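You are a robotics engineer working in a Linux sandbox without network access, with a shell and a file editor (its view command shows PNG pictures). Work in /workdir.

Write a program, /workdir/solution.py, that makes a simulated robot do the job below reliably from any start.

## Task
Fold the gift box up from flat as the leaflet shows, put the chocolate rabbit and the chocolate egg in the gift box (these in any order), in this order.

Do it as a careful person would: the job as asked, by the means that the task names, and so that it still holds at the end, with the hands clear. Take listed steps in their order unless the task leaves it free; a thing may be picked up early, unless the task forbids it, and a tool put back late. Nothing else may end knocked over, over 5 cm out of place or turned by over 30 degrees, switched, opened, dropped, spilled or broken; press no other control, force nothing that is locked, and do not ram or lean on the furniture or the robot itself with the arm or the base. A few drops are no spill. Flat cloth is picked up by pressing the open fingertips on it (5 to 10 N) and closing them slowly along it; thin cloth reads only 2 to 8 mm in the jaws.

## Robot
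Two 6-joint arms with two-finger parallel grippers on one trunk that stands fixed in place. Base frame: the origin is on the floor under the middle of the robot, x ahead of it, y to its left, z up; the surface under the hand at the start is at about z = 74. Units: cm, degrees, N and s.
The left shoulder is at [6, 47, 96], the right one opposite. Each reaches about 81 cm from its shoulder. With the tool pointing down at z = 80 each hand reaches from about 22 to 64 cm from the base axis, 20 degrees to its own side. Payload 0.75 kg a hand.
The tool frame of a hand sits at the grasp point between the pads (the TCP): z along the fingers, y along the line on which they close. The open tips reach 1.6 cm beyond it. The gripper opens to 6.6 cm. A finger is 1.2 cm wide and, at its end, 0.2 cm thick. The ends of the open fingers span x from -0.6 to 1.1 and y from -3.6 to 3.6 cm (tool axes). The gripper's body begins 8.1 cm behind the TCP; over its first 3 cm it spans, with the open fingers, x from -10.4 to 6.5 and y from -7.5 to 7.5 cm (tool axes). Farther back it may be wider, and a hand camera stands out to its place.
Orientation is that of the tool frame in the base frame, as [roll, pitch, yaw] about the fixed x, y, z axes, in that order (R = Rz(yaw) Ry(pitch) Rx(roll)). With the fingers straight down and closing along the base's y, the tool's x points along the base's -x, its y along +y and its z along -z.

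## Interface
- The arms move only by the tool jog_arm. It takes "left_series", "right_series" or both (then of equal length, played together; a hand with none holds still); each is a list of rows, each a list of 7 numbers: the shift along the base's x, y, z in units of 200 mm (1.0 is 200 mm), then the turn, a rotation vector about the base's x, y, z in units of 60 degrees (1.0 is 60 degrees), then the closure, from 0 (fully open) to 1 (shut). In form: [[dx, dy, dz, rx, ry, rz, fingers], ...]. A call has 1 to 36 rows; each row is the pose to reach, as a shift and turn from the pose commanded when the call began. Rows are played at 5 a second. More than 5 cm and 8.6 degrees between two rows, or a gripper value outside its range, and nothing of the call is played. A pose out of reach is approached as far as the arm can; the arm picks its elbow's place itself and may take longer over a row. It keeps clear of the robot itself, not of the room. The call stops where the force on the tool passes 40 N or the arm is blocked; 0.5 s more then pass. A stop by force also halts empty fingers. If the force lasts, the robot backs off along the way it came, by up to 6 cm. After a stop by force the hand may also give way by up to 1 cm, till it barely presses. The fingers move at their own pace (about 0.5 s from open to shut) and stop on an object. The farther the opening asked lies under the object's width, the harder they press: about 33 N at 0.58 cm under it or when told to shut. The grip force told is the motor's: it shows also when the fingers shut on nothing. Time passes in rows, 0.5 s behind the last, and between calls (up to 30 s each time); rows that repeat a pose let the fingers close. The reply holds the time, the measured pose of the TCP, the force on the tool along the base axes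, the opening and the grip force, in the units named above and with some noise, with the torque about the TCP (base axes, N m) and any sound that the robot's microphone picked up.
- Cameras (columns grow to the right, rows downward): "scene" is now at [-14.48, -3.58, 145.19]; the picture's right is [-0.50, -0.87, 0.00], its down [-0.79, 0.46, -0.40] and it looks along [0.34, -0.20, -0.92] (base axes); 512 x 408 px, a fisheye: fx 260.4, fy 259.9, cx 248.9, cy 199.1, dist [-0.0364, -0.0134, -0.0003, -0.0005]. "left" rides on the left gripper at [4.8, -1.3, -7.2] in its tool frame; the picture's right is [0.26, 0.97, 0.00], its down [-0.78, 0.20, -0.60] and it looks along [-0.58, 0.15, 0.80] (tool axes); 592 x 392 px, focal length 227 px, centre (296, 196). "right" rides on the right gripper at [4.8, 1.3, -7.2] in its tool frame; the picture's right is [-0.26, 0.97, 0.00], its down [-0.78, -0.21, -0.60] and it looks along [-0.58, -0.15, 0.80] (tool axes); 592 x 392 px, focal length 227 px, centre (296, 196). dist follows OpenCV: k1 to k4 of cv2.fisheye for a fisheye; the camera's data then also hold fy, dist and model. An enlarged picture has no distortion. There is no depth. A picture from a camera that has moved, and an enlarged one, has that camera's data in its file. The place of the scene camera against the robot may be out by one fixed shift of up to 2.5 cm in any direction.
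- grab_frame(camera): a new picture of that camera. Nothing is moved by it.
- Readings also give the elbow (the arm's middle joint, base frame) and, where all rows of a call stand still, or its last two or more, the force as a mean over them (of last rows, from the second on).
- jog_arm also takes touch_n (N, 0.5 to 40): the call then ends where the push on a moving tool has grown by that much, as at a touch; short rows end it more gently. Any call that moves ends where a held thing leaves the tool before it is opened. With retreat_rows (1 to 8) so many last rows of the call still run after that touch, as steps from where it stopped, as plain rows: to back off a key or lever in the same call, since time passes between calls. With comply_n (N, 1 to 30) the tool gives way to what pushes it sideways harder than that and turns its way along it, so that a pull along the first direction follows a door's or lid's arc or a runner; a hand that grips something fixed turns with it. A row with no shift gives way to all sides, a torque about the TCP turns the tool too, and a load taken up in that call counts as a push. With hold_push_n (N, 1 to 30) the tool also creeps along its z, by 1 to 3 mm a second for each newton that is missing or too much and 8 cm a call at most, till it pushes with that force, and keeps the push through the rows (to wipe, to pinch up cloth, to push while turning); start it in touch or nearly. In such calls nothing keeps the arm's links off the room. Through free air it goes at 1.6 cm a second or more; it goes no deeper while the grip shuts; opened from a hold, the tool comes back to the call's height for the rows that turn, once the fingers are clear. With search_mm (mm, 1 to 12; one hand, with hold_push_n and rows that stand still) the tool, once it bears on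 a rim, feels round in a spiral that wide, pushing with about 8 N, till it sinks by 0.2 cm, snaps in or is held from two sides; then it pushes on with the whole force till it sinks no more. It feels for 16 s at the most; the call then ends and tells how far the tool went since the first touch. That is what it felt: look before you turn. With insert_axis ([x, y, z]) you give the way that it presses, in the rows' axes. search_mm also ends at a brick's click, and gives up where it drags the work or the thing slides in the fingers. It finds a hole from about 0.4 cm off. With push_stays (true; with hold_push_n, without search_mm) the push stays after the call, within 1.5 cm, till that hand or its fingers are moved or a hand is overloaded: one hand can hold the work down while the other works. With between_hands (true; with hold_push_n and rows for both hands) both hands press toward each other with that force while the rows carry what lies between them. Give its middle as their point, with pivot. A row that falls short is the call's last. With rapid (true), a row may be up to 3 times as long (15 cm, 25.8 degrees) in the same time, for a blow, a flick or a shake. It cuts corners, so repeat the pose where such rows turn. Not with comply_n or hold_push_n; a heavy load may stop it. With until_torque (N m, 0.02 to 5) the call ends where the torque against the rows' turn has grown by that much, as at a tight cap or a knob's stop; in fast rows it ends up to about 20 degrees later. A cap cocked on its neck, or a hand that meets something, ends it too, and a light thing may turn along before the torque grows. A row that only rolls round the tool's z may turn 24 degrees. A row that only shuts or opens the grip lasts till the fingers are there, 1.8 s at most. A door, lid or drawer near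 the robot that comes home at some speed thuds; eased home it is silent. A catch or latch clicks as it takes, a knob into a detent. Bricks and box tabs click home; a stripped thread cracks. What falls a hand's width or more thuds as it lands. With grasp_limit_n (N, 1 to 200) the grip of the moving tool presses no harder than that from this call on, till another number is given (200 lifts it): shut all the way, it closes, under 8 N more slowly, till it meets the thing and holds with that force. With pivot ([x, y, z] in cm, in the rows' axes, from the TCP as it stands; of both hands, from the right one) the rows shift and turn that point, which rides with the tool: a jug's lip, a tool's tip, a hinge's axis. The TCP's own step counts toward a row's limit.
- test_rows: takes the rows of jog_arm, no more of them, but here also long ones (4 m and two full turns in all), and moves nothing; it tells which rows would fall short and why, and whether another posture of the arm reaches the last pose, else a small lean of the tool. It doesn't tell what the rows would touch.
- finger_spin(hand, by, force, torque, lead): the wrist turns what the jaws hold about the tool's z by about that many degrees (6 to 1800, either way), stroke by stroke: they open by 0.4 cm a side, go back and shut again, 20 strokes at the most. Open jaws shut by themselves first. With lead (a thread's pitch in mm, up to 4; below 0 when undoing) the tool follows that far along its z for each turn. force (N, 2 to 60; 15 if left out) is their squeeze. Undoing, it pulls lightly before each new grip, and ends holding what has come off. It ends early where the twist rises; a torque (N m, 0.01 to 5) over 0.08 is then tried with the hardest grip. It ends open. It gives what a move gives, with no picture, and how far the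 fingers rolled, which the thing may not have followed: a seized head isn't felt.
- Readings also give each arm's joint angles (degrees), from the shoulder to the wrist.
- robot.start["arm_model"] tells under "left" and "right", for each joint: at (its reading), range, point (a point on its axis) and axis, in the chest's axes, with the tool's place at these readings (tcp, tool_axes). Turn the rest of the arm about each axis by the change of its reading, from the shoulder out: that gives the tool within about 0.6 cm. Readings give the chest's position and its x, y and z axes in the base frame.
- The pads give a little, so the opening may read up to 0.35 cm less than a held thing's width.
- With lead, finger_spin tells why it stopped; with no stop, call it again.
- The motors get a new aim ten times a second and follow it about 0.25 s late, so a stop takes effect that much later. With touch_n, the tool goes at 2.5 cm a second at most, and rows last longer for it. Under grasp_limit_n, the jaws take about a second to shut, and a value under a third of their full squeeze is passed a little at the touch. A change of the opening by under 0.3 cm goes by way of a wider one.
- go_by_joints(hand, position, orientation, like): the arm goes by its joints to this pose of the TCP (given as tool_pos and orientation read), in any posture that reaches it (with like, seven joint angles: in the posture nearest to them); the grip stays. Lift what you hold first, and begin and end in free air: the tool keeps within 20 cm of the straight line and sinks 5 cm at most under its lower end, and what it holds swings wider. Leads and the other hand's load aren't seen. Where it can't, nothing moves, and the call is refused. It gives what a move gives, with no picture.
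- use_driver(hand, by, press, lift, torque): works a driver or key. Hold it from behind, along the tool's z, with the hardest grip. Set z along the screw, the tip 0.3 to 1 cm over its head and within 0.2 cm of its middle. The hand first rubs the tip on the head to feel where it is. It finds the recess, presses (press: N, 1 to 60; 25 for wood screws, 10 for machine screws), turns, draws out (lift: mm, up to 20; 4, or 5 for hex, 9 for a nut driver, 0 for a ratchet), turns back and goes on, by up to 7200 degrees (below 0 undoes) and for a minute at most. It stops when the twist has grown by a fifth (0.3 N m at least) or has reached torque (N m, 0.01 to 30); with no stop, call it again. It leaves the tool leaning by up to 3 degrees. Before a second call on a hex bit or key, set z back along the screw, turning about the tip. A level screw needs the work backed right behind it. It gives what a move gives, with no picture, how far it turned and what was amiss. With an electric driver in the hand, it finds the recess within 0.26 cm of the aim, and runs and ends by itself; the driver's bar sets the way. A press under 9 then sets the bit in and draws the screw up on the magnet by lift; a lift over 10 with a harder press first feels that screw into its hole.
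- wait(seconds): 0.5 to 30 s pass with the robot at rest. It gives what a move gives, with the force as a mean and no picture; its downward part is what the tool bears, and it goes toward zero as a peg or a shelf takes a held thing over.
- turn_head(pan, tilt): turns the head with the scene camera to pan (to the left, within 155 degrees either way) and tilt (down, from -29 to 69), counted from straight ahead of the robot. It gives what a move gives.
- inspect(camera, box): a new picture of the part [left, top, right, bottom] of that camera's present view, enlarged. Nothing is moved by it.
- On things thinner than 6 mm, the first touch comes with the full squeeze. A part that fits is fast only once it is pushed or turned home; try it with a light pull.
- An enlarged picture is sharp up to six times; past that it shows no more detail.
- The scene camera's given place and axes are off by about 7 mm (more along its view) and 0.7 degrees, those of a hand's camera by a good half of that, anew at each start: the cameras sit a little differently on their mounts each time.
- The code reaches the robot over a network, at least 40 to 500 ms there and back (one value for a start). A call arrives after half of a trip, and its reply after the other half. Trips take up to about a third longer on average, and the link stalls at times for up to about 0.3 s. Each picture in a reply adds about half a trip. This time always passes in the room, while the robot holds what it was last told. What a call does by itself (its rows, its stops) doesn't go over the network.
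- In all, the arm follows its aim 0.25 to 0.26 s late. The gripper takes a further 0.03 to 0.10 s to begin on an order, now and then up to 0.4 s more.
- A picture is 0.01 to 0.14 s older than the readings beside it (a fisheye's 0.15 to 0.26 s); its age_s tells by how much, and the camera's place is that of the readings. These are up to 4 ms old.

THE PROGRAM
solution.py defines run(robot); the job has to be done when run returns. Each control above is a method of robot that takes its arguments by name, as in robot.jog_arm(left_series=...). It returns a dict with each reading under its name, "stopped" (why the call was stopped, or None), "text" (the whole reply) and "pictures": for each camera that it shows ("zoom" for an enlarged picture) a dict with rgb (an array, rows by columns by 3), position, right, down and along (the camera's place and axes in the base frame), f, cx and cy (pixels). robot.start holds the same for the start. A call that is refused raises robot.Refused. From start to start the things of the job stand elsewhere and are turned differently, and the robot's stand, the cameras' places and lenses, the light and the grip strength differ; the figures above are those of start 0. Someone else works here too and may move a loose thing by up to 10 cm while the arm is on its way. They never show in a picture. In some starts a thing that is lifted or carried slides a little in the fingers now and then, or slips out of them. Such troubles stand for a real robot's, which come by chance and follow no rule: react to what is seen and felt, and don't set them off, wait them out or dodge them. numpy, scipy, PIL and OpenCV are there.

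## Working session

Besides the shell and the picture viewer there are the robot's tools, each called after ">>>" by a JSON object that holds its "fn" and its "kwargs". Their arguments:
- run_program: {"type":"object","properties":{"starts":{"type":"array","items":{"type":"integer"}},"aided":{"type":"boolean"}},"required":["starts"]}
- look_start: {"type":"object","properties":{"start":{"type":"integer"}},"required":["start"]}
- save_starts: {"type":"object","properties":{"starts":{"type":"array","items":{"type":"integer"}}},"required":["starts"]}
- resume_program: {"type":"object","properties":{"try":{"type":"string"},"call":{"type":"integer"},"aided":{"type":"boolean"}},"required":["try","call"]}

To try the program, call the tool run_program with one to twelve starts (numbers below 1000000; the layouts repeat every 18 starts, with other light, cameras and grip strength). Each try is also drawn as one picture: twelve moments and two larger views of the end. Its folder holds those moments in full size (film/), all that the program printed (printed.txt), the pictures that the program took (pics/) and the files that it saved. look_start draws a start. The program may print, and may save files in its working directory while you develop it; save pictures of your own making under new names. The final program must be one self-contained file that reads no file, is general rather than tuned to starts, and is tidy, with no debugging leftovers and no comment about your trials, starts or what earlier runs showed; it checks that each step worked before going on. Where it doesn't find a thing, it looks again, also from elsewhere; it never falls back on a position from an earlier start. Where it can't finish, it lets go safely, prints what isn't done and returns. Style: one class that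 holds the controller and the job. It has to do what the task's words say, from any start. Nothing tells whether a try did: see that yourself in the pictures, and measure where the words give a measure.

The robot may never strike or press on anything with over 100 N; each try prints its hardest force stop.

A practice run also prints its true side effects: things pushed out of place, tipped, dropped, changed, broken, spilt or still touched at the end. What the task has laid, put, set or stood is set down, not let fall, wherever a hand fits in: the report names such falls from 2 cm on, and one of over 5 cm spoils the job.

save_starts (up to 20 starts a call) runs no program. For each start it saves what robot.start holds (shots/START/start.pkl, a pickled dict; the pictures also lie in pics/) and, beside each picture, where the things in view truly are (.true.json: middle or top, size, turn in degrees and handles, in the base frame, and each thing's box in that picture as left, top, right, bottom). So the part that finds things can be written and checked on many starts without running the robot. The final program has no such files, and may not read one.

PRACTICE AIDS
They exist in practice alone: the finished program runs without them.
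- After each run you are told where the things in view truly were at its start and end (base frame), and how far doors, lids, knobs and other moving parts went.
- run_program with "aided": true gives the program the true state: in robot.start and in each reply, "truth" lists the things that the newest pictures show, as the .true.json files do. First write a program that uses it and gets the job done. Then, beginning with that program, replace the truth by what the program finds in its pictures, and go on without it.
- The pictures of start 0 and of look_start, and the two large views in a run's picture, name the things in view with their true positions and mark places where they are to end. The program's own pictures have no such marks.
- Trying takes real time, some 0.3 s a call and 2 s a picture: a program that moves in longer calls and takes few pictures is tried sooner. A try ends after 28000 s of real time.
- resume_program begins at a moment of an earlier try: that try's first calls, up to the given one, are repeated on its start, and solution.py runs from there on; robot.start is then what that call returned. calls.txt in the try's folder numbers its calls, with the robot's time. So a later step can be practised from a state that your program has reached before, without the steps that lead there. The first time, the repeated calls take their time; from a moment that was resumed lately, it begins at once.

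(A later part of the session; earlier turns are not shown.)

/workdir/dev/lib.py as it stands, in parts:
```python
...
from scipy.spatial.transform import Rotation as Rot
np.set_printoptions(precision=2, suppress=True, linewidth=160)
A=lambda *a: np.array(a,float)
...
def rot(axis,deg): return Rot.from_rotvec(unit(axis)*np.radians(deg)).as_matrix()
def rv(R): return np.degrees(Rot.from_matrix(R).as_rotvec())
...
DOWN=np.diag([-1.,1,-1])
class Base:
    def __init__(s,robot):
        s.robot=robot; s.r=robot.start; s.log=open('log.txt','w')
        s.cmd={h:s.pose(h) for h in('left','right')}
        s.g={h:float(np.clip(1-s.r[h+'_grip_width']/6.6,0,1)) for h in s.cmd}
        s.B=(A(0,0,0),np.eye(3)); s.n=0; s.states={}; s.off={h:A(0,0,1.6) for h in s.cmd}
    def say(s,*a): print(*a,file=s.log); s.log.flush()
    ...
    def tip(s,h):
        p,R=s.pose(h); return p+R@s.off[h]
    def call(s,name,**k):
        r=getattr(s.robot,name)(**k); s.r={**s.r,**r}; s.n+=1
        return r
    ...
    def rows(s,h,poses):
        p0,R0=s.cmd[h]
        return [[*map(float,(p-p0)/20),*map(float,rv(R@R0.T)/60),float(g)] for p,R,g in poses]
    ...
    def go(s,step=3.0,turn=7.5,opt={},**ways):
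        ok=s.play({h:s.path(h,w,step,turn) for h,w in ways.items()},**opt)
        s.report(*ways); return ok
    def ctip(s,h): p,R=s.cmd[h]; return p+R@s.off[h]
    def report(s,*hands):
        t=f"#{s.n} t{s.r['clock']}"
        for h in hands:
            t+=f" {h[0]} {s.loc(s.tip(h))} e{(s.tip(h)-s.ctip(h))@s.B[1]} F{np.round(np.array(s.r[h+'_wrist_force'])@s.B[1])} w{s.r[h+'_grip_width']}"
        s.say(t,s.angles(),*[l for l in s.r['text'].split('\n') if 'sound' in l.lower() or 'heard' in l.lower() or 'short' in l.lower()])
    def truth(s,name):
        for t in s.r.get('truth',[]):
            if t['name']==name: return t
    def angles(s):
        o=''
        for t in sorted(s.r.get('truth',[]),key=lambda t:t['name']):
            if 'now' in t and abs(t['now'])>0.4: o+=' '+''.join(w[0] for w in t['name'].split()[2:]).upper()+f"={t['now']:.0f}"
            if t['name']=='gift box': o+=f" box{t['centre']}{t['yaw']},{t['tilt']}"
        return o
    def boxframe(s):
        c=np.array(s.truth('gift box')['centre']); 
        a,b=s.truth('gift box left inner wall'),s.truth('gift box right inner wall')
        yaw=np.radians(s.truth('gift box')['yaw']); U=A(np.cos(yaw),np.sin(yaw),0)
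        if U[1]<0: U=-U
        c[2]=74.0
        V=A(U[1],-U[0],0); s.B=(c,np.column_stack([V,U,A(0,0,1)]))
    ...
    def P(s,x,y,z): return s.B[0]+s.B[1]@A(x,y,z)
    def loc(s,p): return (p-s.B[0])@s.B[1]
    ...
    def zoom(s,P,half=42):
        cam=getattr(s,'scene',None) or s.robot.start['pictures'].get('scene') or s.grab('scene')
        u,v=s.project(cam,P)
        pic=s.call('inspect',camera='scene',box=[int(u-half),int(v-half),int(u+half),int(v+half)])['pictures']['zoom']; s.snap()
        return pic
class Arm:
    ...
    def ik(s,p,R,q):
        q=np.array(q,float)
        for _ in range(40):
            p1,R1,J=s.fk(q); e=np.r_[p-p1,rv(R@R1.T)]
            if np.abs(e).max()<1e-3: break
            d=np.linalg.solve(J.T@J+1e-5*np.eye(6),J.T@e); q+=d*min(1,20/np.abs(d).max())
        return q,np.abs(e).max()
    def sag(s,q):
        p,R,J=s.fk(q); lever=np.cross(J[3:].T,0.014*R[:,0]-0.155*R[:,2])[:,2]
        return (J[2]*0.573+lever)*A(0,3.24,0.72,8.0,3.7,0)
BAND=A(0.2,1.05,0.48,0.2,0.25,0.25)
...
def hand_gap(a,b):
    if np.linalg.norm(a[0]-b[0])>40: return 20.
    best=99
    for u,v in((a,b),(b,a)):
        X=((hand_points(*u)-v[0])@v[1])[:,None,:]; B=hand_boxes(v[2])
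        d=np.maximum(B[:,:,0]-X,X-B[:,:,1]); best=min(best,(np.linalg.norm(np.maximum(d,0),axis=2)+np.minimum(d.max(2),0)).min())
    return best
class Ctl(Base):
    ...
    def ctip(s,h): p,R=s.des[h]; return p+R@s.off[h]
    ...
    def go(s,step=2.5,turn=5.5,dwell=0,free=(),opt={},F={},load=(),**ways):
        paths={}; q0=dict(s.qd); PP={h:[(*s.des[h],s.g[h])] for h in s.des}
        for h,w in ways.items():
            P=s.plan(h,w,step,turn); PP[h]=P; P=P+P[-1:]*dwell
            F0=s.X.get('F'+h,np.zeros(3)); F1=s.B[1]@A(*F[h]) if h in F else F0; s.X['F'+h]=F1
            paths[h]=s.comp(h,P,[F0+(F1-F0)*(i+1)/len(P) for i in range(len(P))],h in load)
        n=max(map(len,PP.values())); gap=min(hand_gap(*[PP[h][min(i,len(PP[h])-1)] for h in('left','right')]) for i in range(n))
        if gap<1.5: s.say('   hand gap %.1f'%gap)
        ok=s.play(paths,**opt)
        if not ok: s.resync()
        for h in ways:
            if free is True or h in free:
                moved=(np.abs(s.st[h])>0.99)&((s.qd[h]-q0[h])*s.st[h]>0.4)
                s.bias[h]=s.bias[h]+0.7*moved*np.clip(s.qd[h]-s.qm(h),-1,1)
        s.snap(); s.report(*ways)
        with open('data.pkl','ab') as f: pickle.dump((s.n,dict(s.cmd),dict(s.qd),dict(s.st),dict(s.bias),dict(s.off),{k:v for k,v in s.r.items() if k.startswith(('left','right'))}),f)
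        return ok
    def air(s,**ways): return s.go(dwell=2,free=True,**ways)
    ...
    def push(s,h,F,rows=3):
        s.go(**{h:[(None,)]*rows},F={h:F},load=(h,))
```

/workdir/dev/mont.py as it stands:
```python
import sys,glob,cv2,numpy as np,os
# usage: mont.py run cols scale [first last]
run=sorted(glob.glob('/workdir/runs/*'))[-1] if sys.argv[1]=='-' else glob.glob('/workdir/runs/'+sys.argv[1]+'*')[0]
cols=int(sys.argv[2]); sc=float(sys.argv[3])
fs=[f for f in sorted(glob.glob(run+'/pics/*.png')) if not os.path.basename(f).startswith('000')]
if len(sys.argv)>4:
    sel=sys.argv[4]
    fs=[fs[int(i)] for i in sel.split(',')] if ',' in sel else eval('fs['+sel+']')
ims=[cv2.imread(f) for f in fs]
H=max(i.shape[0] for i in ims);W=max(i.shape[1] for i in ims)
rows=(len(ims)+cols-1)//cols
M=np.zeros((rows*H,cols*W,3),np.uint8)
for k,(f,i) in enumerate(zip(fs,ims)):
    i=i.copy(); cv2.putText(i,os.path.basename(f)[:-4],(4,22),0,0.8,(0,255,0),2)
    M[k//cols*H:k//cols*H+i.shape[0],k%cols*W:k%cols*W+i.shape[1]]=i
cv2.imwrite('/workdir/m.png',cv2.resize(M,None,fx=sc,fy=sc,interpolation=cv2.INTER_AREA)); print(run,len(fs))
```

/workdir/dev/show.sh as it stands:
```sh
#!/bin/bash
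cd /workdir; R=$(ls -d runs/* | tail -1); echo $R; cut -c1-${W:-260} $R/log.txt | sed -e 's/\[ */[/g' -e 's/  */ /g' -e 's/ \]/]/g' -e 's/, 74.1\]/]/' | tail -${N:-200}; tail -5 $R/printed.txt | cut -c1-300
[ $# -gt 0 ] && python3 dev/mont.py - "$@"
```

```bash
cd /workdir; dev/show.sh 3 0.9
```

```text
runs/023_start0
#1 t4.2 l [0.04 11.81 1.5] e[0.04 0.11 0.] F[2. -1. 6.] w0.0 r [-0.08 -11.74 1.49] e[-0.08 -0.04 -0.01] F[4. 2. 5.] w0.0 box[39.7, -4.1]-96.0,0
#2 t5.8 l [0.13 11.73 0.51] e[0.13 0.03 0.21] F[-1. 1. 5.] w0.0 r [-0.14 -11.73 0.44] e[-0.14 -0.03 0.14] F[-6. -6. 10.] w0.0 box[39.8, -3.9]-96.0,0
#3 t7.3 l [0.01 11.83 0.25] e[0.01 0.13 -0.05] F[-3. 1. 12.] w0.0 r [-0.12 -11.72 0.42] e[-0.12 -0.02 0.12] F[-6. -5. 16.] w0.0 box[39.8, -3.9]-96.0,0
#4 t9.8 l [-4.66 15.46 0.26] e[0.18 0.08 -0.04] F[14. -9. -0.] w0.0 r [-1.53 -8.42 0.45] e[0.86 -0.53 0.15] F[-4. -14. 16.] w0.0 box[37.5, -0.3]-90.0,0 RWT=1
#5 t11.2 l [-4.75 15.54 0.29] e[0.08 0.16 -0.01] F[8. -6. -9.] w0.0 r [-1.93 -7.92 0.5] e[0.46 -0.03 0.2] F[-4. -8. 4.] w0.0 box[37.4, -0.2]-90.0,0 RWT=1
#6 t12.6 l [-4.7 15.59 4.08] e[0.14 0.21 -0.22] F[-2. 2. -11.] w0.0 r [-2.28 -7.79 4.37] e[0.11 0.1 0.07] F[2. 0. -9.] w0.0 box[37.4, -0.3, 74.2]-90.0,0 RWT=1
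#7 t17.7 l [12.4 2.09 4.38] e[0.2 -0.11 0.38] F[-20. 17. 4.] w6.59 box[37.4, -0.3, 74.2]-90.0,0 RWT=1
 hand gap 0.8
#8 t20.7 r [-1.03 -0.63 1.2] e[-0.33 -0.33 -0.3] F[-13. -14. 6.] w0.0 box[37.4, -0.3, 74.2]-90.0,0 RWT=1
 hand gap 1.1
#9 t22.3 r [-0.63 -0.22 0.55] e[0.07 0.08 0.25] F[-11. -14. 7.] w0.0 box[37.4, -0.2]-90.0,0 RWT=1
 hand gap 1.1
#10 t23.8 r [-0.58 -0.11 0.49] e[0.12 0.19 0.19] F[6. 7. 13.] w0.0 box[37.4, -0.1]-90.0,0 RWT=1
 hand gap 1.1
#11 t25.4 r [-0.58 -0.12 0.47] e[0.12 0.18 0.17] F[9. 9. 21.] w0.0 box[37.4, -0.1]-90.0,0 RWT=1
 hand gap 1.3
#12 t26.9 l [12.46 1.87 2.14] e[0.26 -0.33 0.64] F[5. -3. 6.] w6.59 box[37.4, -0.1]-90.0,0 RWT=1
 hand gap 0.9
#13 t28.6 l [12.11 2.2 0.17] e[-0.09 0. 0.27] F[-14. 13. 8.] w6.56 box[37.4, -0.1]-90.0,0 RWT=1
 hand gap 0.8
#14 t30.4 l [10.95 2.37 0.18] e[0.25 0.17 0.11] F[25. -15. -2.] w6.58 box[37.4, -0.2]-90.0,0 RWT=1
 hand gap 0.8
STOP stopped in row 3 (right hand): the force on the tool passed its limit at 40 N (the readings are from after the stop); the commanded pose is now the measured one
#15 t32.0 l [10.66 2.32 0.28] e[0. 0. 0.] F[-16. 12. 3.] w6.58 r [-0.72 0.03 0.8] e[0. 0. 0.] F[-2. -2. 2.] w0.0 box[37.1, -0.4]-89.0,0 LBE=1 LFE=1 LOW=1 RBE=1 ROW=0 RWT=1
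 hand gap 0.7
#16 t33.4 l [8.24 1. 0.39] e[-2.45 -1.2 -0.35] F[4. -3. -6.] w6.58 box[34.8, -0.7, 74.2]-87.0,0 LBE=1 LFE=1 RBE=1 RWT=1
 hand gap 0.5
#17 t36.4 l [7.01 1.45 1.42] e[-3.08 -0.75 -1.5] F[19. -17. -9.] w6.58 box[34.2, -0.7, 74.2]-86.0,0 LBE=1 LFE=1 RBE=1 RWT=1
 radius 1.666117246863739
 hand gap 0.8
#18 t37.9 l [12.37 2.29 1.1] e[0.17 0.09 0.18] F[-22. 15. 5.] w6.58 r [-0.5 -0.23 0.47] e[0.23 -0.26 -0.33] F[2. 2. 16.] w0.0 box[34.2, -0.7]-86.0,0 LBE=1 LFE=1 RBE=1 RWT=1
 hand gap 1.1
#19 t39.4 l [12.4 2.38 1.01] e[0.2 0.18 -0.49] F[15. -13. -9.] w6.58 box[34.2, -0.7]-86.0,0 LBE=1 LFE=1 RBE=1 RWT=1
 hand gap 0.8
#20 t41.1 l [12.81 2.08 0.82] e[0.61 -0.12 0.92] F[-6. 4. 5.] w6.58 box[34.2, -0.7]-86.0,0 LBE=1 LFE=1 RBE=1 RWT=1
 hand gap 0.7
#21 t42.9 l [10.46 2.3 0.16] e[-0.24 0.1 -0.56] F[20. -16. -10.] w6.58 box[34.2, -0.7]-86.0,0 LBE=1 LFE=1 RBE=1 RWT=1
 hand gap 0.7
#22 t44.4 l [8.88 1.56 0.17] e[-1.82 -0.64 -0.56] F[21. -16. -7.] w6.58 r [-0.49 -0.23 0.47] e[0.24 -0.26 -0.34] F[0. 3. 19.] w0.0 box[34.2, -0.7]-86.0,0 LBE=1 LFE=1 RBE=1 RWT=1
 hand gap 0.8
#23 t45.7 l [8.43 1.61 0.63] e[-2.27 -0.59 -0.76] F[3. -3. -10.] w6.58 box[34.2, -0.7]-86.0,0 LBE=1 LFE=1 RBE=1 RWT=1
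 hand gap -0.4
#24 t49.9 l [7.88 2.57 2.81] e[-1.28 0.37 -1.96] F[16. -10. -15.] w6.45 box[34.2, -0.7]-86.0,0 LBE=1 LFE=1 RBE=1 RWT=1
 radius 3.298106205816477
 hand gap -0.1
#25 t51.7 l [12.47 2.18 2.94] e[0.27 -0.02 0.64] F[-21. 16. 2.] w6.6 r [-0.53 -0.23 0.49] e[0.19 -0.26 -0.32] F[1. 1. 16.] w0.0 box[34.2, -0.7]-86.0,0 LBE=1 LFE=1 RBE=1 RWT=1
 hand gap 1.1
#26 t53.1 l [12.75 2.03 2.33] e[0.55 -0.17 0.83] F[-7. 5. 5.] w6.6 box[34.2, -0.7]-86.0,0 LBE=1 LFE=1 RBE=1 RWT=1
 hand gap 0.8
#27 t54.9 l [12.43 2.22 0.16] e[0.23 0.02 0.26] F[-18. 14. 6.] w6.6 box[34.2, -0.7]-86.0,0 LBE=1 LFE=1 RBE=1 RWT=1
 hand gap 0.9
#28 t56.8 l [10.94 2.48 0.18] e[0.24 0.28 0.12] F[24. -14. -4.] w6.6 box[34.2, -0.7]-86.0,0 LBE=1 LFE=1 RBE=1 RWT=1
 hand gap 0.9
#29 t58.4 l [8.84 1.39 0.18] e[-1.86 -0.81 0.12] F[9. -7. -3.] w6.6 r [-0.52 -0.23 0.49] e[0.2 -0.26 -0.32] F[-4. -0. 18.] w0.0 box[34.2, -0.7]-86.0,0 LBE=1 LFE=1 RBE=1 RWT=1
 hand gap 0.7
#30 t59.7 l [8.47 1.58 0.15] e[-2.22 -0.62 -0.58] F[8. -6. -8.] w6.6 box[34.2, -0.7]-86.0,0 LBE=1 LFE=1 RBE=1 RWT=1
 hand gap -0.1
#31 t63.9 l [6.87 2.17 1.86] e[-2.28 -0.03 -2.25] F[23. -16. -13.] w6.57 box[34.2, -0.7]-86.0,0 LBE=1 LFE=1 RBE=1 RWT=1
 radius 1.9939494317630704
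 hand gap 0.2
#32 t65.9 l [12.29 2.31 1.59] e[0.09 0.11 0.23] F[-21. 16. 4.] w6.6 r [-0.44 -0.31 0.47] e[0.29 -0.35 -0.33] F[-3. -3. 16.] w0.0 box[34.3, -0.7]-86.0,0 LBE=1 LFE=1 RBE=1 RWT=1
 hand gap 0.7
#33 t67.0 l [11.87 2.23 0.81] e[0.07 0.03 0.11] F[10. -6. 2.] w6.6 box[34.3, -0.7]-86.0,0 LBE=1 LFE=1 RBE=1 RWT=1
 hand gap 0.7
#34 t68.6 l [9.73 1.96 0.18] e[-0.87 -0.24 -0.52] F[14. -12. -7.] w6.6 box[34.3, -0.7]-86.0,0 LBE=1 LFE=1 RBE=1 RWT=1
 hand gap 0.5
#35 t71.5 l [6.7 2.2 2.24] e[-0.96 -0. -0.81] F[18. -16. -8.] w6.6 box[34.3, -0.7]-86.0,0 LBE=1 LFE=1 RBE=1 RWT=1
 hand gap -1.1
#36 t74.5 l [2.87 2.46 1.14] e[-1.03 0.26 -1.15] F[17. -14. -9.] w6.6 box[34.3, -0.7]-86.0,0 LBE=1 LFE=1 RBE=1 RWT=1
 hand gap -0.7
#38 t77.9 l [8.96 2.41 3.4] e[-0.04 0.21 -0.1] F[-20. 17. 3.] w6.6 box[34.3, -0.8]-86.0,0 LBE=1 LFE=1 RBE=1 RWT=1
 hand gap 0.4
#39 t79.2 l [9.06 4.26 7.57] e[0.06 0.06 -0.43] F[18. -15. -6.] w6.6 box[34.2, -0.8]-86.0,0 LBE=1 LFE=1 RBE=1 RWT=1
 hand gap 0.6
#40 t80.6 r [-0.45 -0.21 0.54] e[0.27 -0.24 -0.26] F[-7. -8. 2.] w0.0 box[34.2, -0.7]-86.0,0 LBE=1 LFE=1 RBE=1 RWT=1
 hand gap 0.9
#41 t81.9 r [-0.59 -0.3 3.41] e[0.14 -0.33 -0.4] F[11. 13. -8.] w0.0 box[34.2, -0.7]-86.0,0 LBE=1 LFE=1 RBE=1 RWT=1
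 hand gap 1.1
#42 t85.3 l [-12.09 2.44 3.79] e[0.11 0.24 -0.21] F[-2. 13. 7.] w6.6 box[34.2, -0.7]-86.0,0 LBE=1 LFE=1 RBE=1 RWT=1
#43 t87.7 r [0.63 -0.4 1.25] e[-0.07 -0.1 -0.25] F[1. -0. 5.] w0.0 box[34.2, -0.7]-86.0,0 LBE=1 LFE=1 RBE=1 RWT=1
#44 t89.2 r [0.63 -0.11 0.56] e[-0.07 0.19 0.26] F[-14. -14. 10.] w0.0 box[34.3, -0.6]-86.0,0 LBE=1 LFE=1 RBE=1 RWT=1
#45 t90.8 r [0.69 -0.14 0.49] e[-0.01 0.16 0.19] F[3. 6. 15.] w0.0 box[34.3, -0.6]-86.0,0 LBE=1 LFE=1 RBE=1 RWT=1
#46 t92.3 r [0.7 -0.16 0.47] e[0. 0.14 0.17] F[5. 6. 23.] w0.0 box[34.3, -0.6]-86.0,0 LBE=1 LFE=1 RBE=1 RWT=1
#47 t93.4 l [-12.04 2.16 3.43] e[0.16 -0.04 1.93] F[0. 6. 6.] w6.6 box[34.3, -0.6]-86.0,0 LBE=1 LFE=1 RBE=1 RWT=1 left hand out of reach, approached as far as the arm can: row 1 (row 1: the arm would meet the robot's body; short by 2.0 cm and 0.0 
#48 t94.6 l [-12.05 2.15 3.42] e[0.15 -0.05 3.52] F[-1. 6. 6.] w6.6 box[34.3, -0.6]-86.0,0 LBE=1 LFE=1 RBE=1 RWT=1 left hand out of reach, approached as far as the arm can: row 1 (row 1: the arm would meet the robot's body; short by 0.8 cm and 0
#49 t97.2 l [-10.25 2.4 6.24] e[0.45 0.2 2.92] F[-2. 0. -11.] w6.6 box[34.3, -0.6]-86.0,0 LBE=1 LFE=1 RBE=1 RWT=1
#50 t98.7 l [-8.52 2.43 6.87] e[2.18 0.23 3.55] F[-1. 0. -9.] w6.6 r [0.68 -0.18 0.47] e[-0.02 0.12 0.17] F[9. 5. 23.] w0.0 box[34.3, -0.6]-86.0,0 LBE=1 LFE=1 RBE=1 RWT=1
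#51 t100.2 l [-8.3 2.04 8.09] e[2.4 -0.16 4.1] F[-1. -2. -11.] w6.6 box[34.3, -0.6]-86.0,0 LBE=1 LFE=1 RBE=1 RWT=1
 hand gap 1.1
#52 t103.1 l [-7.73 2.23 9.87] e[2.36 0.03 3.7] F[-2. 1. -10.] w6.6 box[34.3, -0.6]-86.0,0 LBE=1 LFE=1 RBE=1 RWT=1
 radius 9.998437858245152
#53 t104.9 l [-12.04 2.22 12.44] e[0.16 0.02 3.07] F[6. -16. -6.] w6.6 r [0.66 -0.21 0.48] e[-0.04 0.09 0.18] F[-5. -2. 24.] w0.0 box[34.3, -0.6]-86.0,0 LBE=1 LFE=0 RBE=1 RWT=1
#54 t107.1 l [-12.33 2.23 4.82] e[-0.13 0.03 3.32] F[-0. -2. 7.] w6.6 box[34.3, -0.6]-86.0,0 LBE=1 LFE=0 RBE=1 RWT=1
#55 t108.2 l [-12.34 2.25 4.69] e[-0.14 0.05 4.79] F[-1. -3. 6.] w6.6 box[34.3, -0.6]-86.0,0 LBE=1 LFE=0 RBE=1 RWT=1 left hand out of reach, approached as far as the arm can: row 1 (row 1: the arm would meet the robot's body; short by 0.7 cm and 
#56 t111.2 l [-10.35 2.79 8.61] e[0.35 0.59 4.02] F[-1. 1. -11.] w6.6 box[34.3, -0.6]-86.0,0 LBE=1 LFE=0 RBE=1 RWT=1
#57 t112.8 l [-9.28 2.81 9.06] e[1.42 0.61 4.47] F[-0. -0. -10.] w6.6 r [0.65 -0.22 0.47] e[-0.05 0.08 0.17] F[7. 5. 23.] w0.0 box[34.3, -0.6]-86.0,0 LBE=1 LFE=0 RBE=1 RWT=1
 hand gap 1.5
#58 t114.1 l [-9.01 2.51 10.27] e[1.68 0.31 5.01] F[-0. 0. -10.] w6.6 box[34.3, -0.6]-86.0,0 LBE=1 LFE=0 RBE=1 RWT=1
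 hand gap 0.5
#59 t118.4 l [-7.62 2.74 12.96] e[1.53 0.54 4.32] F[0. -3. -9.] w6.6 box[34.3, -0.7]-86.0,0 LBE=1 LFE=0 RBE=1 RWT=1
 radius 13.039563922159719
 hand gap 1.2
#60 t120.4 l [-12.36 2.74 16.28] e[-0.16 0.54 3.82] F[2. -3. -9.] w6.6 r [0.62 -0.23 0.48] e[-0.08 0.07 0.18] F[5. 5. 24.] w0.0 box[34.3, -0.7]-86.0,0 LBE=1 LFE=0 RBE=1 RWT=1
#61 t123.8 l [-11.61 2.69 5.33] e[0.19 0.49 4.63] F[-2. 6. 6.] w6.6 box[34.3, -0.7]-86.0,0 LBE=1 LFE=0 RBE=1 RWT=1
 hand gap 1.1
#62 t125.3 l [-9.7 2.79 5.29] e[0.9 0.59 4.59] F[-3. 8. 6.] w6.6 box[34.3, -0.7]-86.0,0 LBE=1 LFE=0 RBE=1 RWT=1
 hand gap 0.4
#63 t128.3 l [-6.95 2.72 7.48] e[0.71 0.52 4.42] F[-4. 5. -8.] w6.59 box[34.3, -0.7]-86.0,0 LBE=1 LFE=0 RBE=1 RWT=1
 hand gap 0.1
#64 t131.3 l [-3.53 3.12 6.29] e[0.37 0.92 3.99] F[-9. 13. 4.] w6.6 box[34.5, -0.9]-87.0,0 LBE=1 LFE=0 RBE=1 ROW=1 RWT=1
 hand gap 0.2
#66 t134.7 l [-9.07 2.7 7.79] e[-0.07 0.5 4.29] F[9. -16. -6.] w6.6 box[34.5, -0.9]-87.0,0 LBE=1 LFE=0 RBE=1 ROW=1 RWT=1
 hand gap 0.6
#67 t136.1 l [-8.94 4.41 12.31] e[0.06 0.21 4.31] F[7. -16. -5.] w6.6 box[34.5, -0.9]-87.0,0 LBE=1 LFE=0 RBE=1 ROW=1 RWT=1
 hand gap 1.1
#68 t137.4 r [0.84 -0.43 0.5] e[0.14 -0.13 0.2] F[8. 7. 7.] w0.0 box[34.5, -0.9]-87.0,0 LBE=1 LFE=0 RBE=1 ROW=1 RWT=1
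 hand gap 0.9
#69 t138.7 r [0.77 -0.56 3.02] e[0.07 -0.26 -0.28] F[11. 11. -7.] w0.0 box[34.5, -0.9]-87.0,0 LBE=1 LFE=0 RBE=1 ROW=1 RWT=1
/workdir/runs/023_start0 3
```

```bash
cd /workdir; python3 - <<'E'
import re
t=open('dev/lib.py').read()
t=t.replace("abs(t['now'])>0.4","abs(t['now'])>1.5").replace("np.set_printoptions(precision=2","np.set_printoptions(precision=1")
t=t.replace("""if t['name']=='gift box': o+=f" box{t['centre']}{t['yaw']},{t['tilt']}\"""","""if t['name']=='gift box':
                b=f" box{t['centre']}{t['yaw']},{t['tilt']}"
                if b!=getattr(s,'lastb',''): o+=b
                s.lastb=b""")
t=t.replace("""f"#{s.n} t{s.r['clock']}\"""","""f"#{s.n}\"""").replace(""" w{s.r[h+'_grip_width']}\"""",""" w{s.r[h+'_grip_width']:.1f}\"""")
t=t.replace("if gap<1.5: s.say('   hand gap %.1f'%gap)","if gap<0.8: s.say('   hand gap %.1f'%gap)")
open('dev/lib.py','w').write(t)
E
cat > dev/e8.py <<'E'
def run(robot):
    s=Ctl(robot); s.B=(A(0,0,74),np.eye(3)); P=s.P; O=s.O
    s.air(left=[(P(34,12,12),O(0,10,0),0)],right=[(P(34,-25,15),O(0,-10,0),0)])
    def test(name,R,off,y,z,g=0):
        xs=np.arange(32,17,-0.5); poses=[(P(x,y,z)-R@off,R,g) for x in xs]
        t=s.call('test_rows',left_series=s.rows('left',poses))['text']
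        import re
        m=re.search(r'row[s]? (\d+)',t); s.say(name,'first short x',xs[int(m.group(1))-1] if m else None)
        return t
    for lx,ly,sp in ((-11,30,-90),(-11,30,90),(-11,15,-90),(-11,0,-90),(-6,30,-90),(-6,10,-90),(0,30,-90),(0,0,-90)):
        t=test((lx,ly,sp),O(lx,ly,sp),A(0.6,3.3*np.sign(sp),1.6),4,0.2)
    s.say(t[:900])
    for y in (4,20,32,42):
      for lx,ly,sp in ((0,20,0),(0,20,90),(0,0,0),(0,0,90)):
        test((y,lx,ly,sp),O(lx,ly,sp),A(0,0,1.6),y,0.3)
E
cat dev/lib.py dev/e8.py > solution.py
cat > /tmp/g.py <<'E'
exec(open('/workdir/dev/lib.py').read())
def O(a,b,c): return rot([0,1,0],a)@rot([1,0,0],-b)@rot([0,0,1],c)@DOWN
for e in (1,-1):
  for hs,hl in ((0,-25),(0,-30),(-90,-25),(90,-20)):
    for ls in (-90,90):
        Rh=O(0,hl,hs); H=(A(-0.7*e,-0.5,0.3)-Rh@A(0,0,1.6),Rh,1); R=O(11*e,30,ls); off=A(0.6*-np.sign(ls),-3.3*e*np.sign(ls),1.6)
        print(e,hs,hl,ls,[round(hand_gap(H,(A(x*e,Y,z)-R@off,R,0)),1) for x,Y,z in ((11,2.2,0),(7.5,2.2,2.5),(11,5,0),(7.5,5,3),(3.6,5,2),(3.6,6.5,2))])
E
python3 /tmp/g.py | sed 's/np.float64//g'
```

```text
1 0 -25 -90 [(1.0), (0.8), (3.8), (2.9), (0.6), (1.3)]
1 0 -25 90 [(1.0), (0.8), (3.8), (1.9), (0.4), (1.7)]
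1 0 -30 -90 [(2.0), (1.5), (4.8), (3.5), (1.2), (2.3)]
1 0 -30 90 [(2.0), (1.5), (4.8), (2.5), (1.2), (2.4)]
1 -90 -25 -90 [(1.8), (0.4), (4.2), (3.0), (3.0), (3.7)]
1 -90 -25 90 [(1.8), (0.4), (4.2), (2.7), (1.4), (2.8)]
1 90 -20 -90 [(0.7), (-1.3), (1.5), (0.5), (-1.2), (-1.1)]
1 90 -20 90 [(0.7), (-1.3), (1.5), (0.5), (-1.6), (-1.4)]
-1 0 -25 -90 [(1.0), (0.8), (3.8), (2.9), (0.6), (1.3)]
-1 0 -25 90 [(1.0), (0.8), (3.8), (1.9), (0.4), (1.7)]
-1 0 -30 -90 [(2.0), (1.5), (4.8), (3.5), (1.2), (2.3)]
-1 0 -30 90 [(2.0), (1.5), (4.8), (2.5), (1.2), (2.4)]
-1 -90 -25 -90 [(1.8), (0.4), (4.2), (3.0), (3.0), (3.7)]
-1 -90 -25 90 [(1.8), (0.4), (4.2), (2.7), (1.4), (2.8)]
-1 90 -20 -90 [(0.7), (-1.3), (1.5), (0.5), (-1.2), (-1.1)]
-1 90 -20 90 [(0.7), (-1.3), (1.5), (0.5), (-1.6), (-1.4)]
```

>>> {"fn": "run_program", "kwargs": {"starts": [0]}}

```text
start 0: the program ran to its end; ended at 13 s after 25 calls; force stops 0; side effects: none; picture: runs/024_start0/film.png
truly, at the start (base frame, cm): gift box middle [39.7, -4.1, 74.1], turned -96.0 degrees; chocolate rabbit middle [58.6, 19.6, 77.9], turned 77.0 degrees; gift box inside top [40.1, -4.1, 74.3], turned -96.0 degrees; chocolate egg middle [34.7, -43.0, 75.5], turned 110.0 degrees; gift box left front ear middle [32.5, 8.4, 74.1], turned to 0.0 degrees (shut 90.0, open 0.0); gift box left wall top middle [41.2, 10.3, 74.1], turned to 0.0 degrees (shut 90.0, open 0.0); gift box left outer wall middle [40.9, 7.6, 74.1], turned to 0.0 degrees (shut 90.0, open 0.0); gift box left inner wall middle [41.5, 13.0, 74.1], turned to 0.0 degrees (shut 90.0, open 0.0); gift box right inner wall middle [37.8, -21.1, 74.1], turned to 0.0 degrees (shut 90.0, open 0.0); gift box right wall top middle [38.1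, -18.5, 74.1], turned to 0.0 degrees (shut 90.0, open 0.0); gift box front wall middle [31.1, -3.2, 74.1], turned to 0.0 degrees (shut 90.0, open 0.0); gift box right back ear middle [46.8, -16.6, 74.1], turned to 0.0 degrees (shut 90.0, open 0.0); gift box left back ear middle [49.3, 6.7, 74.1], turned to 0.0 degrees (shut 90.0, open 0.0); gift box right outer wall middle [38.4, -15.7, 74.1], turned to 0.0 degrees (shut 90.0, open 0.0); gift box right front ear middle [30.0, -14.8, 74.1], turned to 0.0 degrees (shut 90.0, open 0.0); gift box back wall middle [48.2, -5.0, 74.1], turned to -0.0 degrees (shut 90.0, open 0.0)
truly, at the end (base frame, cm): gift box middle [39.7, -4.1, 74.1], turned -96.0 degrees; chocolate rabbit middle [58.6, 19.6, 77.9], turned 77.0 degrees; gift box inside top [40.1, -4.1, 74.3], turned -96.0 degrees; chocolate egg middle [34.7, -43.0, 75.5], turned 110.0 degrees; gift box left front ear middle [32.5, 8.4, 74.1], turned to 0.0 degrees (shut 90.0, open 0.0); gift box left inner wall middle [41.5, 13.0, 74.1], turned to 0.0 degrees (shut 90.0, open 0.0); gift box left wall top middle [41.2, 10.3, 74.1], turned to 0.0 degrees (shut 90.0, open 0.0); gift box left outer wall middle [40.9, 7.6, 74.1], turned to 0.0 degrees (shut 90.0, open 0.0); gift box right inner wall middle [37.8, -21.1, 74.1], turned to 0.0 degrees (shut 90.0, open 0.0); gift box right wall top middle [38.1, -18.5, 74.1], turned to 0.0 degrees (shut 90.0, open 0.0); gift box right outer wall middle [38.4, -15.7, 74.1], turned to 0.0 degrees (shut 90.0, open 0.0); gift box right front ear middle [30.0, -14.8, 74.1], turned to 0.0 degrees (shut 90.0, open 0.0); gift box front wall middle [31.1, -3.2, 74.1], turned to 0.0 degrees (shut 90.0, open 0.0); gift box left back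 ear middle [49.3, 6.7, 74.1], turned to 0.0 degrees (shut 90.0, open 0.0); gift box right back ear middle [46.8, -16.6, 74.1], turned to 0.0 degrees (shut 90.0, open 0.0); gift box back wall middle [48.2, -5.0, 74.1], turned to -0.0 degrees (shut 90.0, open 0.0)
truly, parts that move: gift box left front ear turns from 90 (shut) to 0 (open) degrees: 0 at the start, 0 to 0 on the way, 0 at the end; gift box left wall top turns from 90 (shut) to 0 (open) degrees: 0 at the start, 0 to 0 on the way, 0 at the end; gift box left outer wall turns from 90 (shut) to 0 (open) degrees: 0 at the start, 0 to 0 on the way, 0 at the end; gift box left inner wall turns from 90 (shut) to 0 (open) degrees: 0 at the start, 0 to 0 on the way, 0 at the end; gift box right inner wall turns from 90 (shut) to 0 (open) degrees: 0 at the start, 0 to 0 on the way, 0 at the end; gift box right wall top turns from 90 (shut) to 0 (open) degrees: 0 at the start, 0 to 0 on the way, 0 at the end; gift box front wall turns from 90 (shut) to 0 (open) degrees: 0 at the start, 0 to 0 on the way, 0 at the end; gift box right back ear turns from 90 (shut) to 0 (open) degrees: 0 at the start, 0 to 0 on the way, 0 at the end
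```

```bash
cd /workdir; W=900 dev/show.sh
```

```text
runs/024_start0
#1 l [33.9 12.2 12.] e[-0.1 0.2 -0.] F[1. -2. 7.] w6.6 r [34.1 -24.8 15.] e[0.1 0.2 0.] F[13. 7. -1.] w6.6 
(-11, 30, -90) first short x 23.0
(-11, 30, 90) first short x 23.0
(-11, 15, -90) first short x 23.5
(-11, 0, -90) first short x 23.5
(-6, 30, -90) first short x 22.5
(-6, 10, -90) first short x 22.5
(0, 30, -90) first short x 21.5
(0, 0, -90) first short x 21.5
left hand would fall short: row 22, 23, 24, 25, 26, 27, 28, 29, 30 (row 22: the arm would meet the robot's body; short by 0.4 cm and 0.0 degrees; no clear posture reaches the last pose from here)
(4, 0, 20, 0) first short x 23.5
(4, 0, 20, 90) first short x 24.5
(4, 0, 0, 0) first short x 23.0
(4, 0, 0, 90) first short x 24.5
(20, 0, 20, 0) first short x 23.5
(20, 0, 20, 90) first short x 24.5
(20, 0, 0, 0) first short x 23.0
(20, 0, 0, 90) first short x 24.5
(32, 0, 20, 0) first short x 23.5
(32, 0, 20, 90) first short x 24.5
(32, 0, 0, 0) first short x 23.0
(32, 0, 0, 90) first short x 24.5
(42, 0, 20, 0) first short x 23.5
(42, 0, 20, 90) first short x 24.5
(42, 0, 0, 0) first short x 23.0
(42, 0, 0, 90) first short x 24.5
```

```bash
cd /workdir
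cat > /tmp/f.py <<'E'
exec(open('/workdir/dev/lib.py').read())
import glob
np.set_printoptions(precision=2)
st0=pickle.load(open('/workdir/shots/0/start.pkl','rb'))
arm={h:Arm(st0['arm_model'][h],np.array(st0['chest position'])) for h in('left','right')}
rows=[]
for f in sorted(glob.glob('/workdir/runs/0[12]*/data.pkl')):
    F=open(f,'rb'); last={}
    while True:
        try: n,cmd,qd,st,bias,off,r=pickle.load(F)
        except EOFError: break
        for h in arm:
            p=np.array(r[h+'_tool_pos']); R=Rot.from_euler('xyz',r[h+'_orientation'],degrees=True).as_matrix()
            qm=arm[h].ik(p,R,qd[h])[0]; qc=arm[h].ik(*cmd[h],qd[h])[0]
            d=qc-qd[h]-arm[h].sag(qd[h])-BAND*st[h]-bias[h]
            if h in last and np.abs(d).max()<0.02 and (p+R@off[h])[2]>75.0 and np.abs(qm-qd[h]).max()<1.5:
                rows.append((h,qm-last[h],qc-qm-arm[h].sag(qm),qm,st[h]))
            last[h]=qm
for h in arm:
  for j in range(6):
    o=''
    for sg in(1,-1):
        v=np.array([r[2][j] for r in rows if r[0]==h and r[1][j]*sg>0.5 and r[4][j]*sg>0.9])
        if len(v): o+=f' {sg:+d}: n{len(v)} {np.median(v):.2f}±{v.std():.2f}'
    print(h,j,o)
E
python3 /tmp/f.py
```

```text
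left 0  +1: n26 0.24±0.13 -1: n9 -0.12±0.08
left 1  +1: n8 1.21±0.14 -1: n26 -1.27±0.14
left 2  +1: n27 0.34±0.25 -1: n9 -0.50±0.19
left 3  +1: n21 -0.12±0.57 -1: n10 -0.02±0.25
left 4  +1: n9 0.19±0.30 -1: n23 -0.02±0.23
left 5  +1: n14 0.32±0.60 -1: n7 0.12±0.38
right 0 
right 1  -1: n3 -1.33±0.13
right 2 
right 3  -1: n3 0.16±0.14
right 4  +1: n3 0.18±0.20
right 5  +1: n3 -0.19±0.18
```

```bash
cd /workdir; sed -i 's/^BAND=.*/BAND=A(0.2,1.2,0.46,0.15,0.15,0.15)/; s/s.bias\[h\]+0.7\*moved/s.bias[h]+0.25*moved/' dev/lib.py
cat > dev/sk.py <<'E'
HAND={1:'left',-1:'right'}
class Sk(Ctl):
    def drag(s,c,yaw=0):
        s.boxframe(); P=s.P; O=s.O
        for h in s.off: s.off[h]=A(0,0,1.6)
        R={k:rot([1,0,0],-20*k)@DOWN for k in HAND}
        s.air(**{HAND[k]:[(P(0,11.7*k,10),R[k],1),(P(0,11.7*k,1.5),)] for k in HAND})
        s.go(step=.5,**{HAND[k]:[(P(0,11.7*k,0.3),)] for k in HAND})
        s.go(**{h:[(None,)]*3 for h in s.off},F={h:(0,0,-8) for h in s.off},load=('left','right'))
        c0,R0=s.B; a=rv(rot([0,0,1],yaw)@R0.T)[2]; c=A(*c,74); n=int(max(np.linalg.norm(c-c0),abs(a)*0.2)/1.0)+1
        s.go(**{HAND[k]:[(c0+(c-c0)*t+rot([0,0,1],a*t)@R0@A(0,11.7*k,0.3),) for t in np.linspace(0,1,n+1)[1:]] for k in HAND},dwell=2)
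        s.go(**{h:[(None,)]*2 for h in s.off},F={h:(0,0,0) for h in s.off})
        s.go(**{h:[(s.ctip(h)+A(0,0,4),)] for h in s.off})
        s.boxframe()
    def hold(s,h,x,y,R,F=17,z=7):
        s.off[h]=A(0,0,1.6); P=s.P
        s.air(**{h:[(P(x,y,z),R,1),(P(x,y,1.5),)]})
        s.go(step=.5,**{h:[(P(x,y,0.3),)]}); s.push(h,(0,0,-F),5)
    def unhold(s,h,z=8):
        s.go(**{h:[(None,)]*2},F={h:(0,0,0)}); s.go(**{h:[(s.ctip(h)+A(0,0,z),)]})
    def wall(s,e):
        P=s.P; O=s.O; Y=2.4
        s.off['left']=A(0.6,3.3*e,1.6); R=O(11*e,33,-90)
        s.air(left=[(P(12.2*e,Y+4,8),R,0),(P(12.2*e,Y+2,4),)])
        s.hold('right',-0.7*e,-0.5,O(0,-25,-90),z=4)
        def edge(th,z0): t=np.radians(th); return P(e*(5.85+4.85*np.cos(t)),Y,z0+4.85*np.sin(t))
        for k,(N,top) in enumerate(((14,30),(10,48),(10,48))):
            s.air(left=[(P(12.2*e,Y,1.5),)])
            s.go(step=.5,left=[(P(12.2*e,Y,-0.1),)]); z0=s.loc(s.tip('left'))[2]
            s.go(step=.5,left=[(P(10.7*e,Y,z0-0.1),)],F={'left':(-4*e,0,-2)})
            s.go(step=1,left=[(edge(t,z0),) for t in (0,0.5,1)],right=[(None,)]*3,F={'left':(-N*e,0,-1),'right':(0.3*N*e,0,-16)})
            s.go(step=1,left=[(edge(t,z0+0.3),) for t in (2,4)],F={'left':(-N*e,0,2)})
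            s.go(step=1,left=[(edge(t,z0+0.3),) for t in np.arange(6,top+1,3)],F={'left':(-N*e,0,0 if k==0 else -2)},dwell=1)
            t=s.loc(s.tip('left')); s.say('   radius %.1f'%np.hypot(e*t[0]-6.15,t[2]))
            s.go(step=1,left=[(P(12.2*e,Y,t[2]-0.5),)],right=[(None,)],F={'left':(0,0,0),'right':(0,0,-16)})
            if k and s.truth('gift box back wall' if e>0 else 'gift box front wall')['now']>12: break
        else: raise SystemError('no lift')
        Y=5
        def face(th,r=3.1):
            t=np.radians(th); c,n=np.cos(t),np.sin(t); return P(e*(6.15+r*c+0.2*n),Y,0.15+r*n-0.2*c)
        s.go(step=1,left=[(P(11.8*e,Y,0.7),)])
        s.go(step=1,left=[(P(10.6*e,Y,0.7),)],F={'left':(-5*e,0,0)})
        s.go(step=0.7,left=[(P(e*(6+4.85*np.cos(t)),Y,4.85*np.sin(t)-d),) for t,d in zip(np.radians((30,40,50,60,70)),(1.1,1.2,1.3,1.4,1.5))],F={'left':(-4*e,0,0)})
        s.go(step=0.7,left=[(face(t),) for t in range(90,141,10)],F={'left':(-3*e,0,-3)},dwell=3)
        s.zoom(P(0,0,2))
        s.go(step=1,left=[(face(t),) for t in range(130,79,-10)]+[(P(9*e,Y,3.5),)],F={'left':(0,0,0)})
        s.go(left=[(P(9*e,Y+2,8),)])
        s.unhold('right',3)
E
cat > dev/e7.py <<'E'
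def run(robot):
    s=Sk(robot)
    s.drag((37,0)); s.wall(1); s.boxframe(); s.wall(-1); s.zoom(s.P(0,0,2))
E
cat dev/lib.py dev/sk.py dev/e7.py > solution.py
```

```text
(no output)
```

>>> {"fn": "run_program", "kwargs": {"starts": [0], "aided": true}}

```text
start 0: the program crashed; ended at 67 s after 31 calls; force stops 1, the hardest at 40 N; side effects: favour is still touched; picture: runs/025_start0/film.png
truly, at the start (base frame, cm): gift box middle [39.7, -4.1, 74.1], turned -96.0 degrees; chocolate rabbit middle [58.6, 19.6, 77.9], turned 77.0 degrees; gift box inside top [40.1, -4.1, 74.3], turned -96.0 degrees; chocolate egg middle [34.7, -43.0, 75.5], turned 110.0 degrees; gift box left front ear middle [32.5, 8.4, 74.1], turned to 0.0 degrees (shut 90.0, open 0.0); gift box left wall top middle [41.2, 10.3, 74.1], turned to 0.0 degrees (shut 90.0, open 0.0); gift box left outer wall middle [40.9, 7.6, 74.1], turned to 0.0 degrees (shut 90.0, open 0.0); gift box left inner wall middle [41.5, 13.0, 74.1], turned to 0.0 degrees (shut 90.0, open 0.0); gift box right inner wall middle [37.8, -21.1, 74.1], turned to 0.0 degrees (shut 90.0, open 0.0); gift box right wall top middle [38.1, -18.5, 74.1], turned to 0.0 degrees (shut 90.0, open 0.0); gift box front wall middle [31.1, -3.2, 74.1], turned to 0.0 degrees (shut 90.0, open 0.0); gift box right back ear middle [46.8, -16.6, 74.1], turned to 0.0 degrees (shut 90.0, open 0.0); gift box left back ear middle [49.3, 6.7, 74.1], turned to 0.0 degrees (shut 90.0, open 0.0); gift box right outer wall middle [38.4, -15.7, 74.1], turned to 0.0 degrees (shut 90.0, open 0.0); gift box right front ear middle [30.0, -14.8, 74.1], turned to 0.0 degrees (shut 90.0, open 0.0); gift box back wall middle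 [48.2, -5.0, 74.1], turned to -0.0 degrees (shut 90.0, open 0.0)
truly, at the end (base frame, cm): gift box middle [35.4, -0.8, 74.1], turned -91.0 degrees; chocolate rabbit middle [58.6, 19.6, 77.9], turned 77.0 degrees; gift box inside top [35.8, -0.8, 74.3], turned -91.0 degrees; chocolate egg middle [34.7, -43.0, 75.5], turned 110.0 degrees; gift box back wall middle [43.9, -0.9, 74.2], turned to 1.0 degrees (shut 90.0, open 0.0); gift box left back ear middle [43.9, 10.7, 74.2], turned to 0.2 degrees (shut 90.0, open 0.0); gift box front wall middle [26.8, -0.7, 74.2], turned to 0.4 degrees (shut 90.0, open 0.0); gift box right outer wall middle [35.2, -12.6, 74.2], turned to 0.3 degrees (shut 90.0, open 0.0); gift box left outer wall middle [35.5, 10.9, 74.2], turned to 0.1 degrees (shut 90.0, open 0.0); gift box right back ear middle [43.7, -12.6, 74.2], turned to 0.0 degrees (shut 90.0, open 0.0); gift box right wall top middle [35.2, -15.3, 74.2], turned to 0.8 degrees (shut 90.0, open 0.0); gift box right front ear middle [26.8, -12.4, 74.2], turned to 0.1 degrees (shut 90.0, open 0.0); gift box left wall top middle [35.6, 13.6, 74.2], turned to 0.2 degrees (shut 90.0, open 0.0); gift box left front ear middle [27.1, 10.9, 74.2], turned to 0.3 degrees (shut 90.0, open 0.0); gift box right inner wall middle [35.2, -18.0, 74.2], turned to -0.0 degrees (shut 90.0, open 0.0); gift box left inner wall middle [35.6, 16.3, 74.2], turned to 0.0 degrees (shut 90.0, open 0.0)
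truly, parts that move: gift box left front ear turns from 90 (shut) to 0 (open) degrees: 0 at the start, 0 to 0.3 on the way, 0.3 at the end; gift box left wall top turns from 90 (shut) to 0 (open) degrees: 0 at the start, 0 to 0.2 on the way, 0.2 at the end; gift box left outer wall turns from 90 (shut) to 0 (open) degrees: 0 at the start, 0 to 0.3 on the way, 0.1 at the end; gift box left inner wall turns from 90 (shut) to 0 (open) degrees: 0 at the start, 0 to 0 on the way, 0 at the end; gift box right inner wall turns from 90 (shut) to 0 (open) degrees: 0 at the start, 0 to 0 on the way, -0 at the end; gift box right wall top turns from 90 (shut) to 0 (open) degrees: 0 at the start, 0 to 1 on the way, 0.8 at the end; gift box front wall turns from 90 (shut) to 0 (open) degrees: 0 at the start, 0 to 0.4 on the way, 0.4 at the end; gift box right back ear turns from 90 (shut) to 0 (open) degrees: 0 at the start, 0 to 0 on the way, 0 at the end
Traceback (most recent call last):
  File "solution.py", line 253, in run
    s.drag((37,0)); s.wall(1); s.boxframe(); s.wall(-1); s.zoom(s.P(0,0,2))
                    ~~~~~~^^^
  File "solution.py", line 239, in wall
    else: raise SystemError('no lift')
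          ^^^^^^^^^^^^^^^^^^^^^^^^^^^^
SystemError: no lift
```

```bash
cd /workdir; dev/show.sh 3 0.9
```

```text
runs/025_start0
#1 l [-0. 11.9 1.4] e[-0. 0.2 -0.1] F[1. -1. 6.] w0.0 r [-0.2 -11.8 1.4] e[-0.2 -0.1 -0.1] F[2. 1. 5.] w0.0 box[39.7, -4.1]-96.0,0
#2 l [-0.1 12. 0.3] e[-0.1 0.3 -0.] F[-10. 9. 6.] w0.0 r [-0.1 -11.7 0.4] e[-0.1 0. 0.1] F[-4. -4. 9.] w0.0 box[39.7, -4.0]-96.0,0
#3 l [0.1 12. 0.2] e[0.1 0.3 -0.1] F[-4. 4. 15.] w0.0 r [-0.1 -11.7 0.4] e[-0.1 0. 0.1] F[-2. -2. 16.] w0.0 
#4 l [-4.3 15.6 0.3] e[0.1 0.1 -0.] F[14. -10. -1.] w0.0 r [-1.1 -8.4 0.4] e[0.8 -0.5 0.1] F[-4. -15. 18.] w0.0 box[37.8, -0.5]-90.0,0
#5 l [-4.3 15.6 0.3] e[0. 0.2 0.] F[13. -9. -8.] w0.0 r [-1.5 -7.8 0.5] e[0.4 0. 0.2] F[-3. -5. 8.] w0.0 box[37.7, -0.2]-91.0,0
#6 l [-4.2 15.6 4.3] e[0.1 0.2 -0.] F[-3. 1. -10.] w0.0 r [-1.7 -7.7 4.6] e[0.2 0.1 0.3] F[3. 3. -9.] w0.0 box[37.6, -0.2, 74.2]-91.0,0
#7 l [12.3 4.5 4.2] e[0.1 0.1 0.2] F[-18. 14. 5.] w6.6 
#8 r [-0.8 -0.5 1.4] e[-0.1 -0. -0.1] F[-8. -11. 6.] w0.0 
#9 r [-0.6 -0.3 0.5] e[0.1 0.2 0.2] F[-10. -14. 8.] w0.0 box[37.6, -0.2]-91.0,0
#10 r [-0.5 -0.2 0.5] e[0.2 0.3 0.2] F[4. 9. 19.] w0.0 box[37.6, -0.1]-91.0,0
#11 l [12.2 2.4 1.8] e[-0. -0. 0.3] F[-19. 15. 5.] w6.6 
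#12 l [12.2 2.2 0.2] e[-0. -0.2 0.3] F[-14. 10. 7.] w6.6 box[37.6, -0.2]-91.0,0
#13 l [10.9 2.5 0.2] e[0.2 0.1 0.1] F[20. -11. -6.] w6.6 
STOP stopped in row 3 (right hand): the force on the tool passed its limit at 40 N (the readings are from after the stop); the commanded pose is now the measured one
#14 l [10.5 2.6 0.2] e[0. 0. 0.] F[-1. -0. 1.] w6.5 r [-0.6 -0.4 0.6] e[0. 0. 0.] F[-0. -2. 2.] w0.0 box[37.2, -0.3]-90.0,0
#15 l [8.2 1.1 0.5] e[-2.5 -1.3 -0.3] F[9. -7. -8.] w6.5 box[35.5, -0.8, 74.2]-91.0,0
 hand gap 0.7
#16 l [7.2 1.4 1.8] e[-2.8 -1. -1.1] F[20. -16. -9.] w6.5 box[35.4, -0.8, 74.2]-91.0,0
 radius 2.1
#17 l [12.3 2.4 1.5] e[0.1 0. 0.2] F[-22. 15. 4.] w6.5 r [-0.7 -0.4 0.5] e[-0. -0. -0.1] F[4. 6. 16.] w0.0 box[35.4, -0.8]-91.0,0
#18 l [12.3 2.5 1.5] e[0.1 0.1 0.] F[-3. 1. -8.] w6.5 
#19 l [12.5 2.4 0.2] e[0.3 -0. 0.3] F[-19. 15. 7.] w6.6 
#20 l [10.7 2.5 0.2] e[-0. 0.1 0.1] F[22. -12. -5.] w6.6 
#21 l [9.6 2. 0.2] e[-1.1 -0.4 -0.1] F[20. -12. -4.] w6.6 r [-0.7 -0.4 0.5] e[-0. -0. -0.1] F[3. 5. 17.] w0.0 
#22 l [8.7 1.7 0.2] e[-2. -0.7 -0.6] F[17. -14. -10.] w6.6 
 hand gap 0.5
#23 l [7. 1.8 2.8] e[-2.1 -0.6 -1.2] F[21. -15. -8.] w6.6 
 radius 3.0
 hand gap 0.8
#24 l [12.5 2.4 2.6] e[0.3 0. 0.3] F[-22. 16. 5.] w6.6 r [-0.7 -0.4 0.5] e[-0. -0. -0.1] F[1. 2. 16.] w0.0 
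#25 l [12.7 2.3 2.] e[0.5 -0.1 0.5] F[-7. 5. 4.] w6.6 
#26 l [12.7 2.4 0.4] e[0.5 -0. 0.5] F[-3. 2. 6.] w6.6 
#27 l [10.6 2.5 0.2] e[-0.1 0.1 -0.1] F[20. -10. -5.] w6.6 
#28 l [9.5 2.1 0.2] e[-1.2 -0.3 -0.3] F[22. -11. -5.] w6.6 r [-0.7 -0.4 0.5] e[-0. -0.1 -0.1] F[-4. -2. 16.] w0.0 
#29 l [8.7 1.7 0.2] e[-2. -0.7 -0.8] F[5. -4. -10.] w6.6 
 hand gap 0.4
#30 l [6.8 1.9 2.9] e[-2.3 -0.5 -1.4] F[21. -15. -8.] w6.6 
 radius 2.9
#31 l [12.4 2.5 2.4] e[0.2 0.1 0.1] F[-22. 14. 5.] w6.6 r [-0.7 -0.4 0.5] e[-0. -0.1 -0.1] F[-1. -1. 17.] w0.0 
                    ~~~~~~^^^
  File "solution.py", line 239, in wall
    else: raise SystemError('no lift')
          ^^^^^^^^^^^^^^^^^^^^^^^^^^^^
SystemError: no liftTraceback (most recent call last):
  File "/workdir/dev/mont.py", line 10, in <module>
    H=max(i.shape[0] for i in ims);W=max(i.shape[1] for i in ims)
ValueError: max() iterable argument is empty
```

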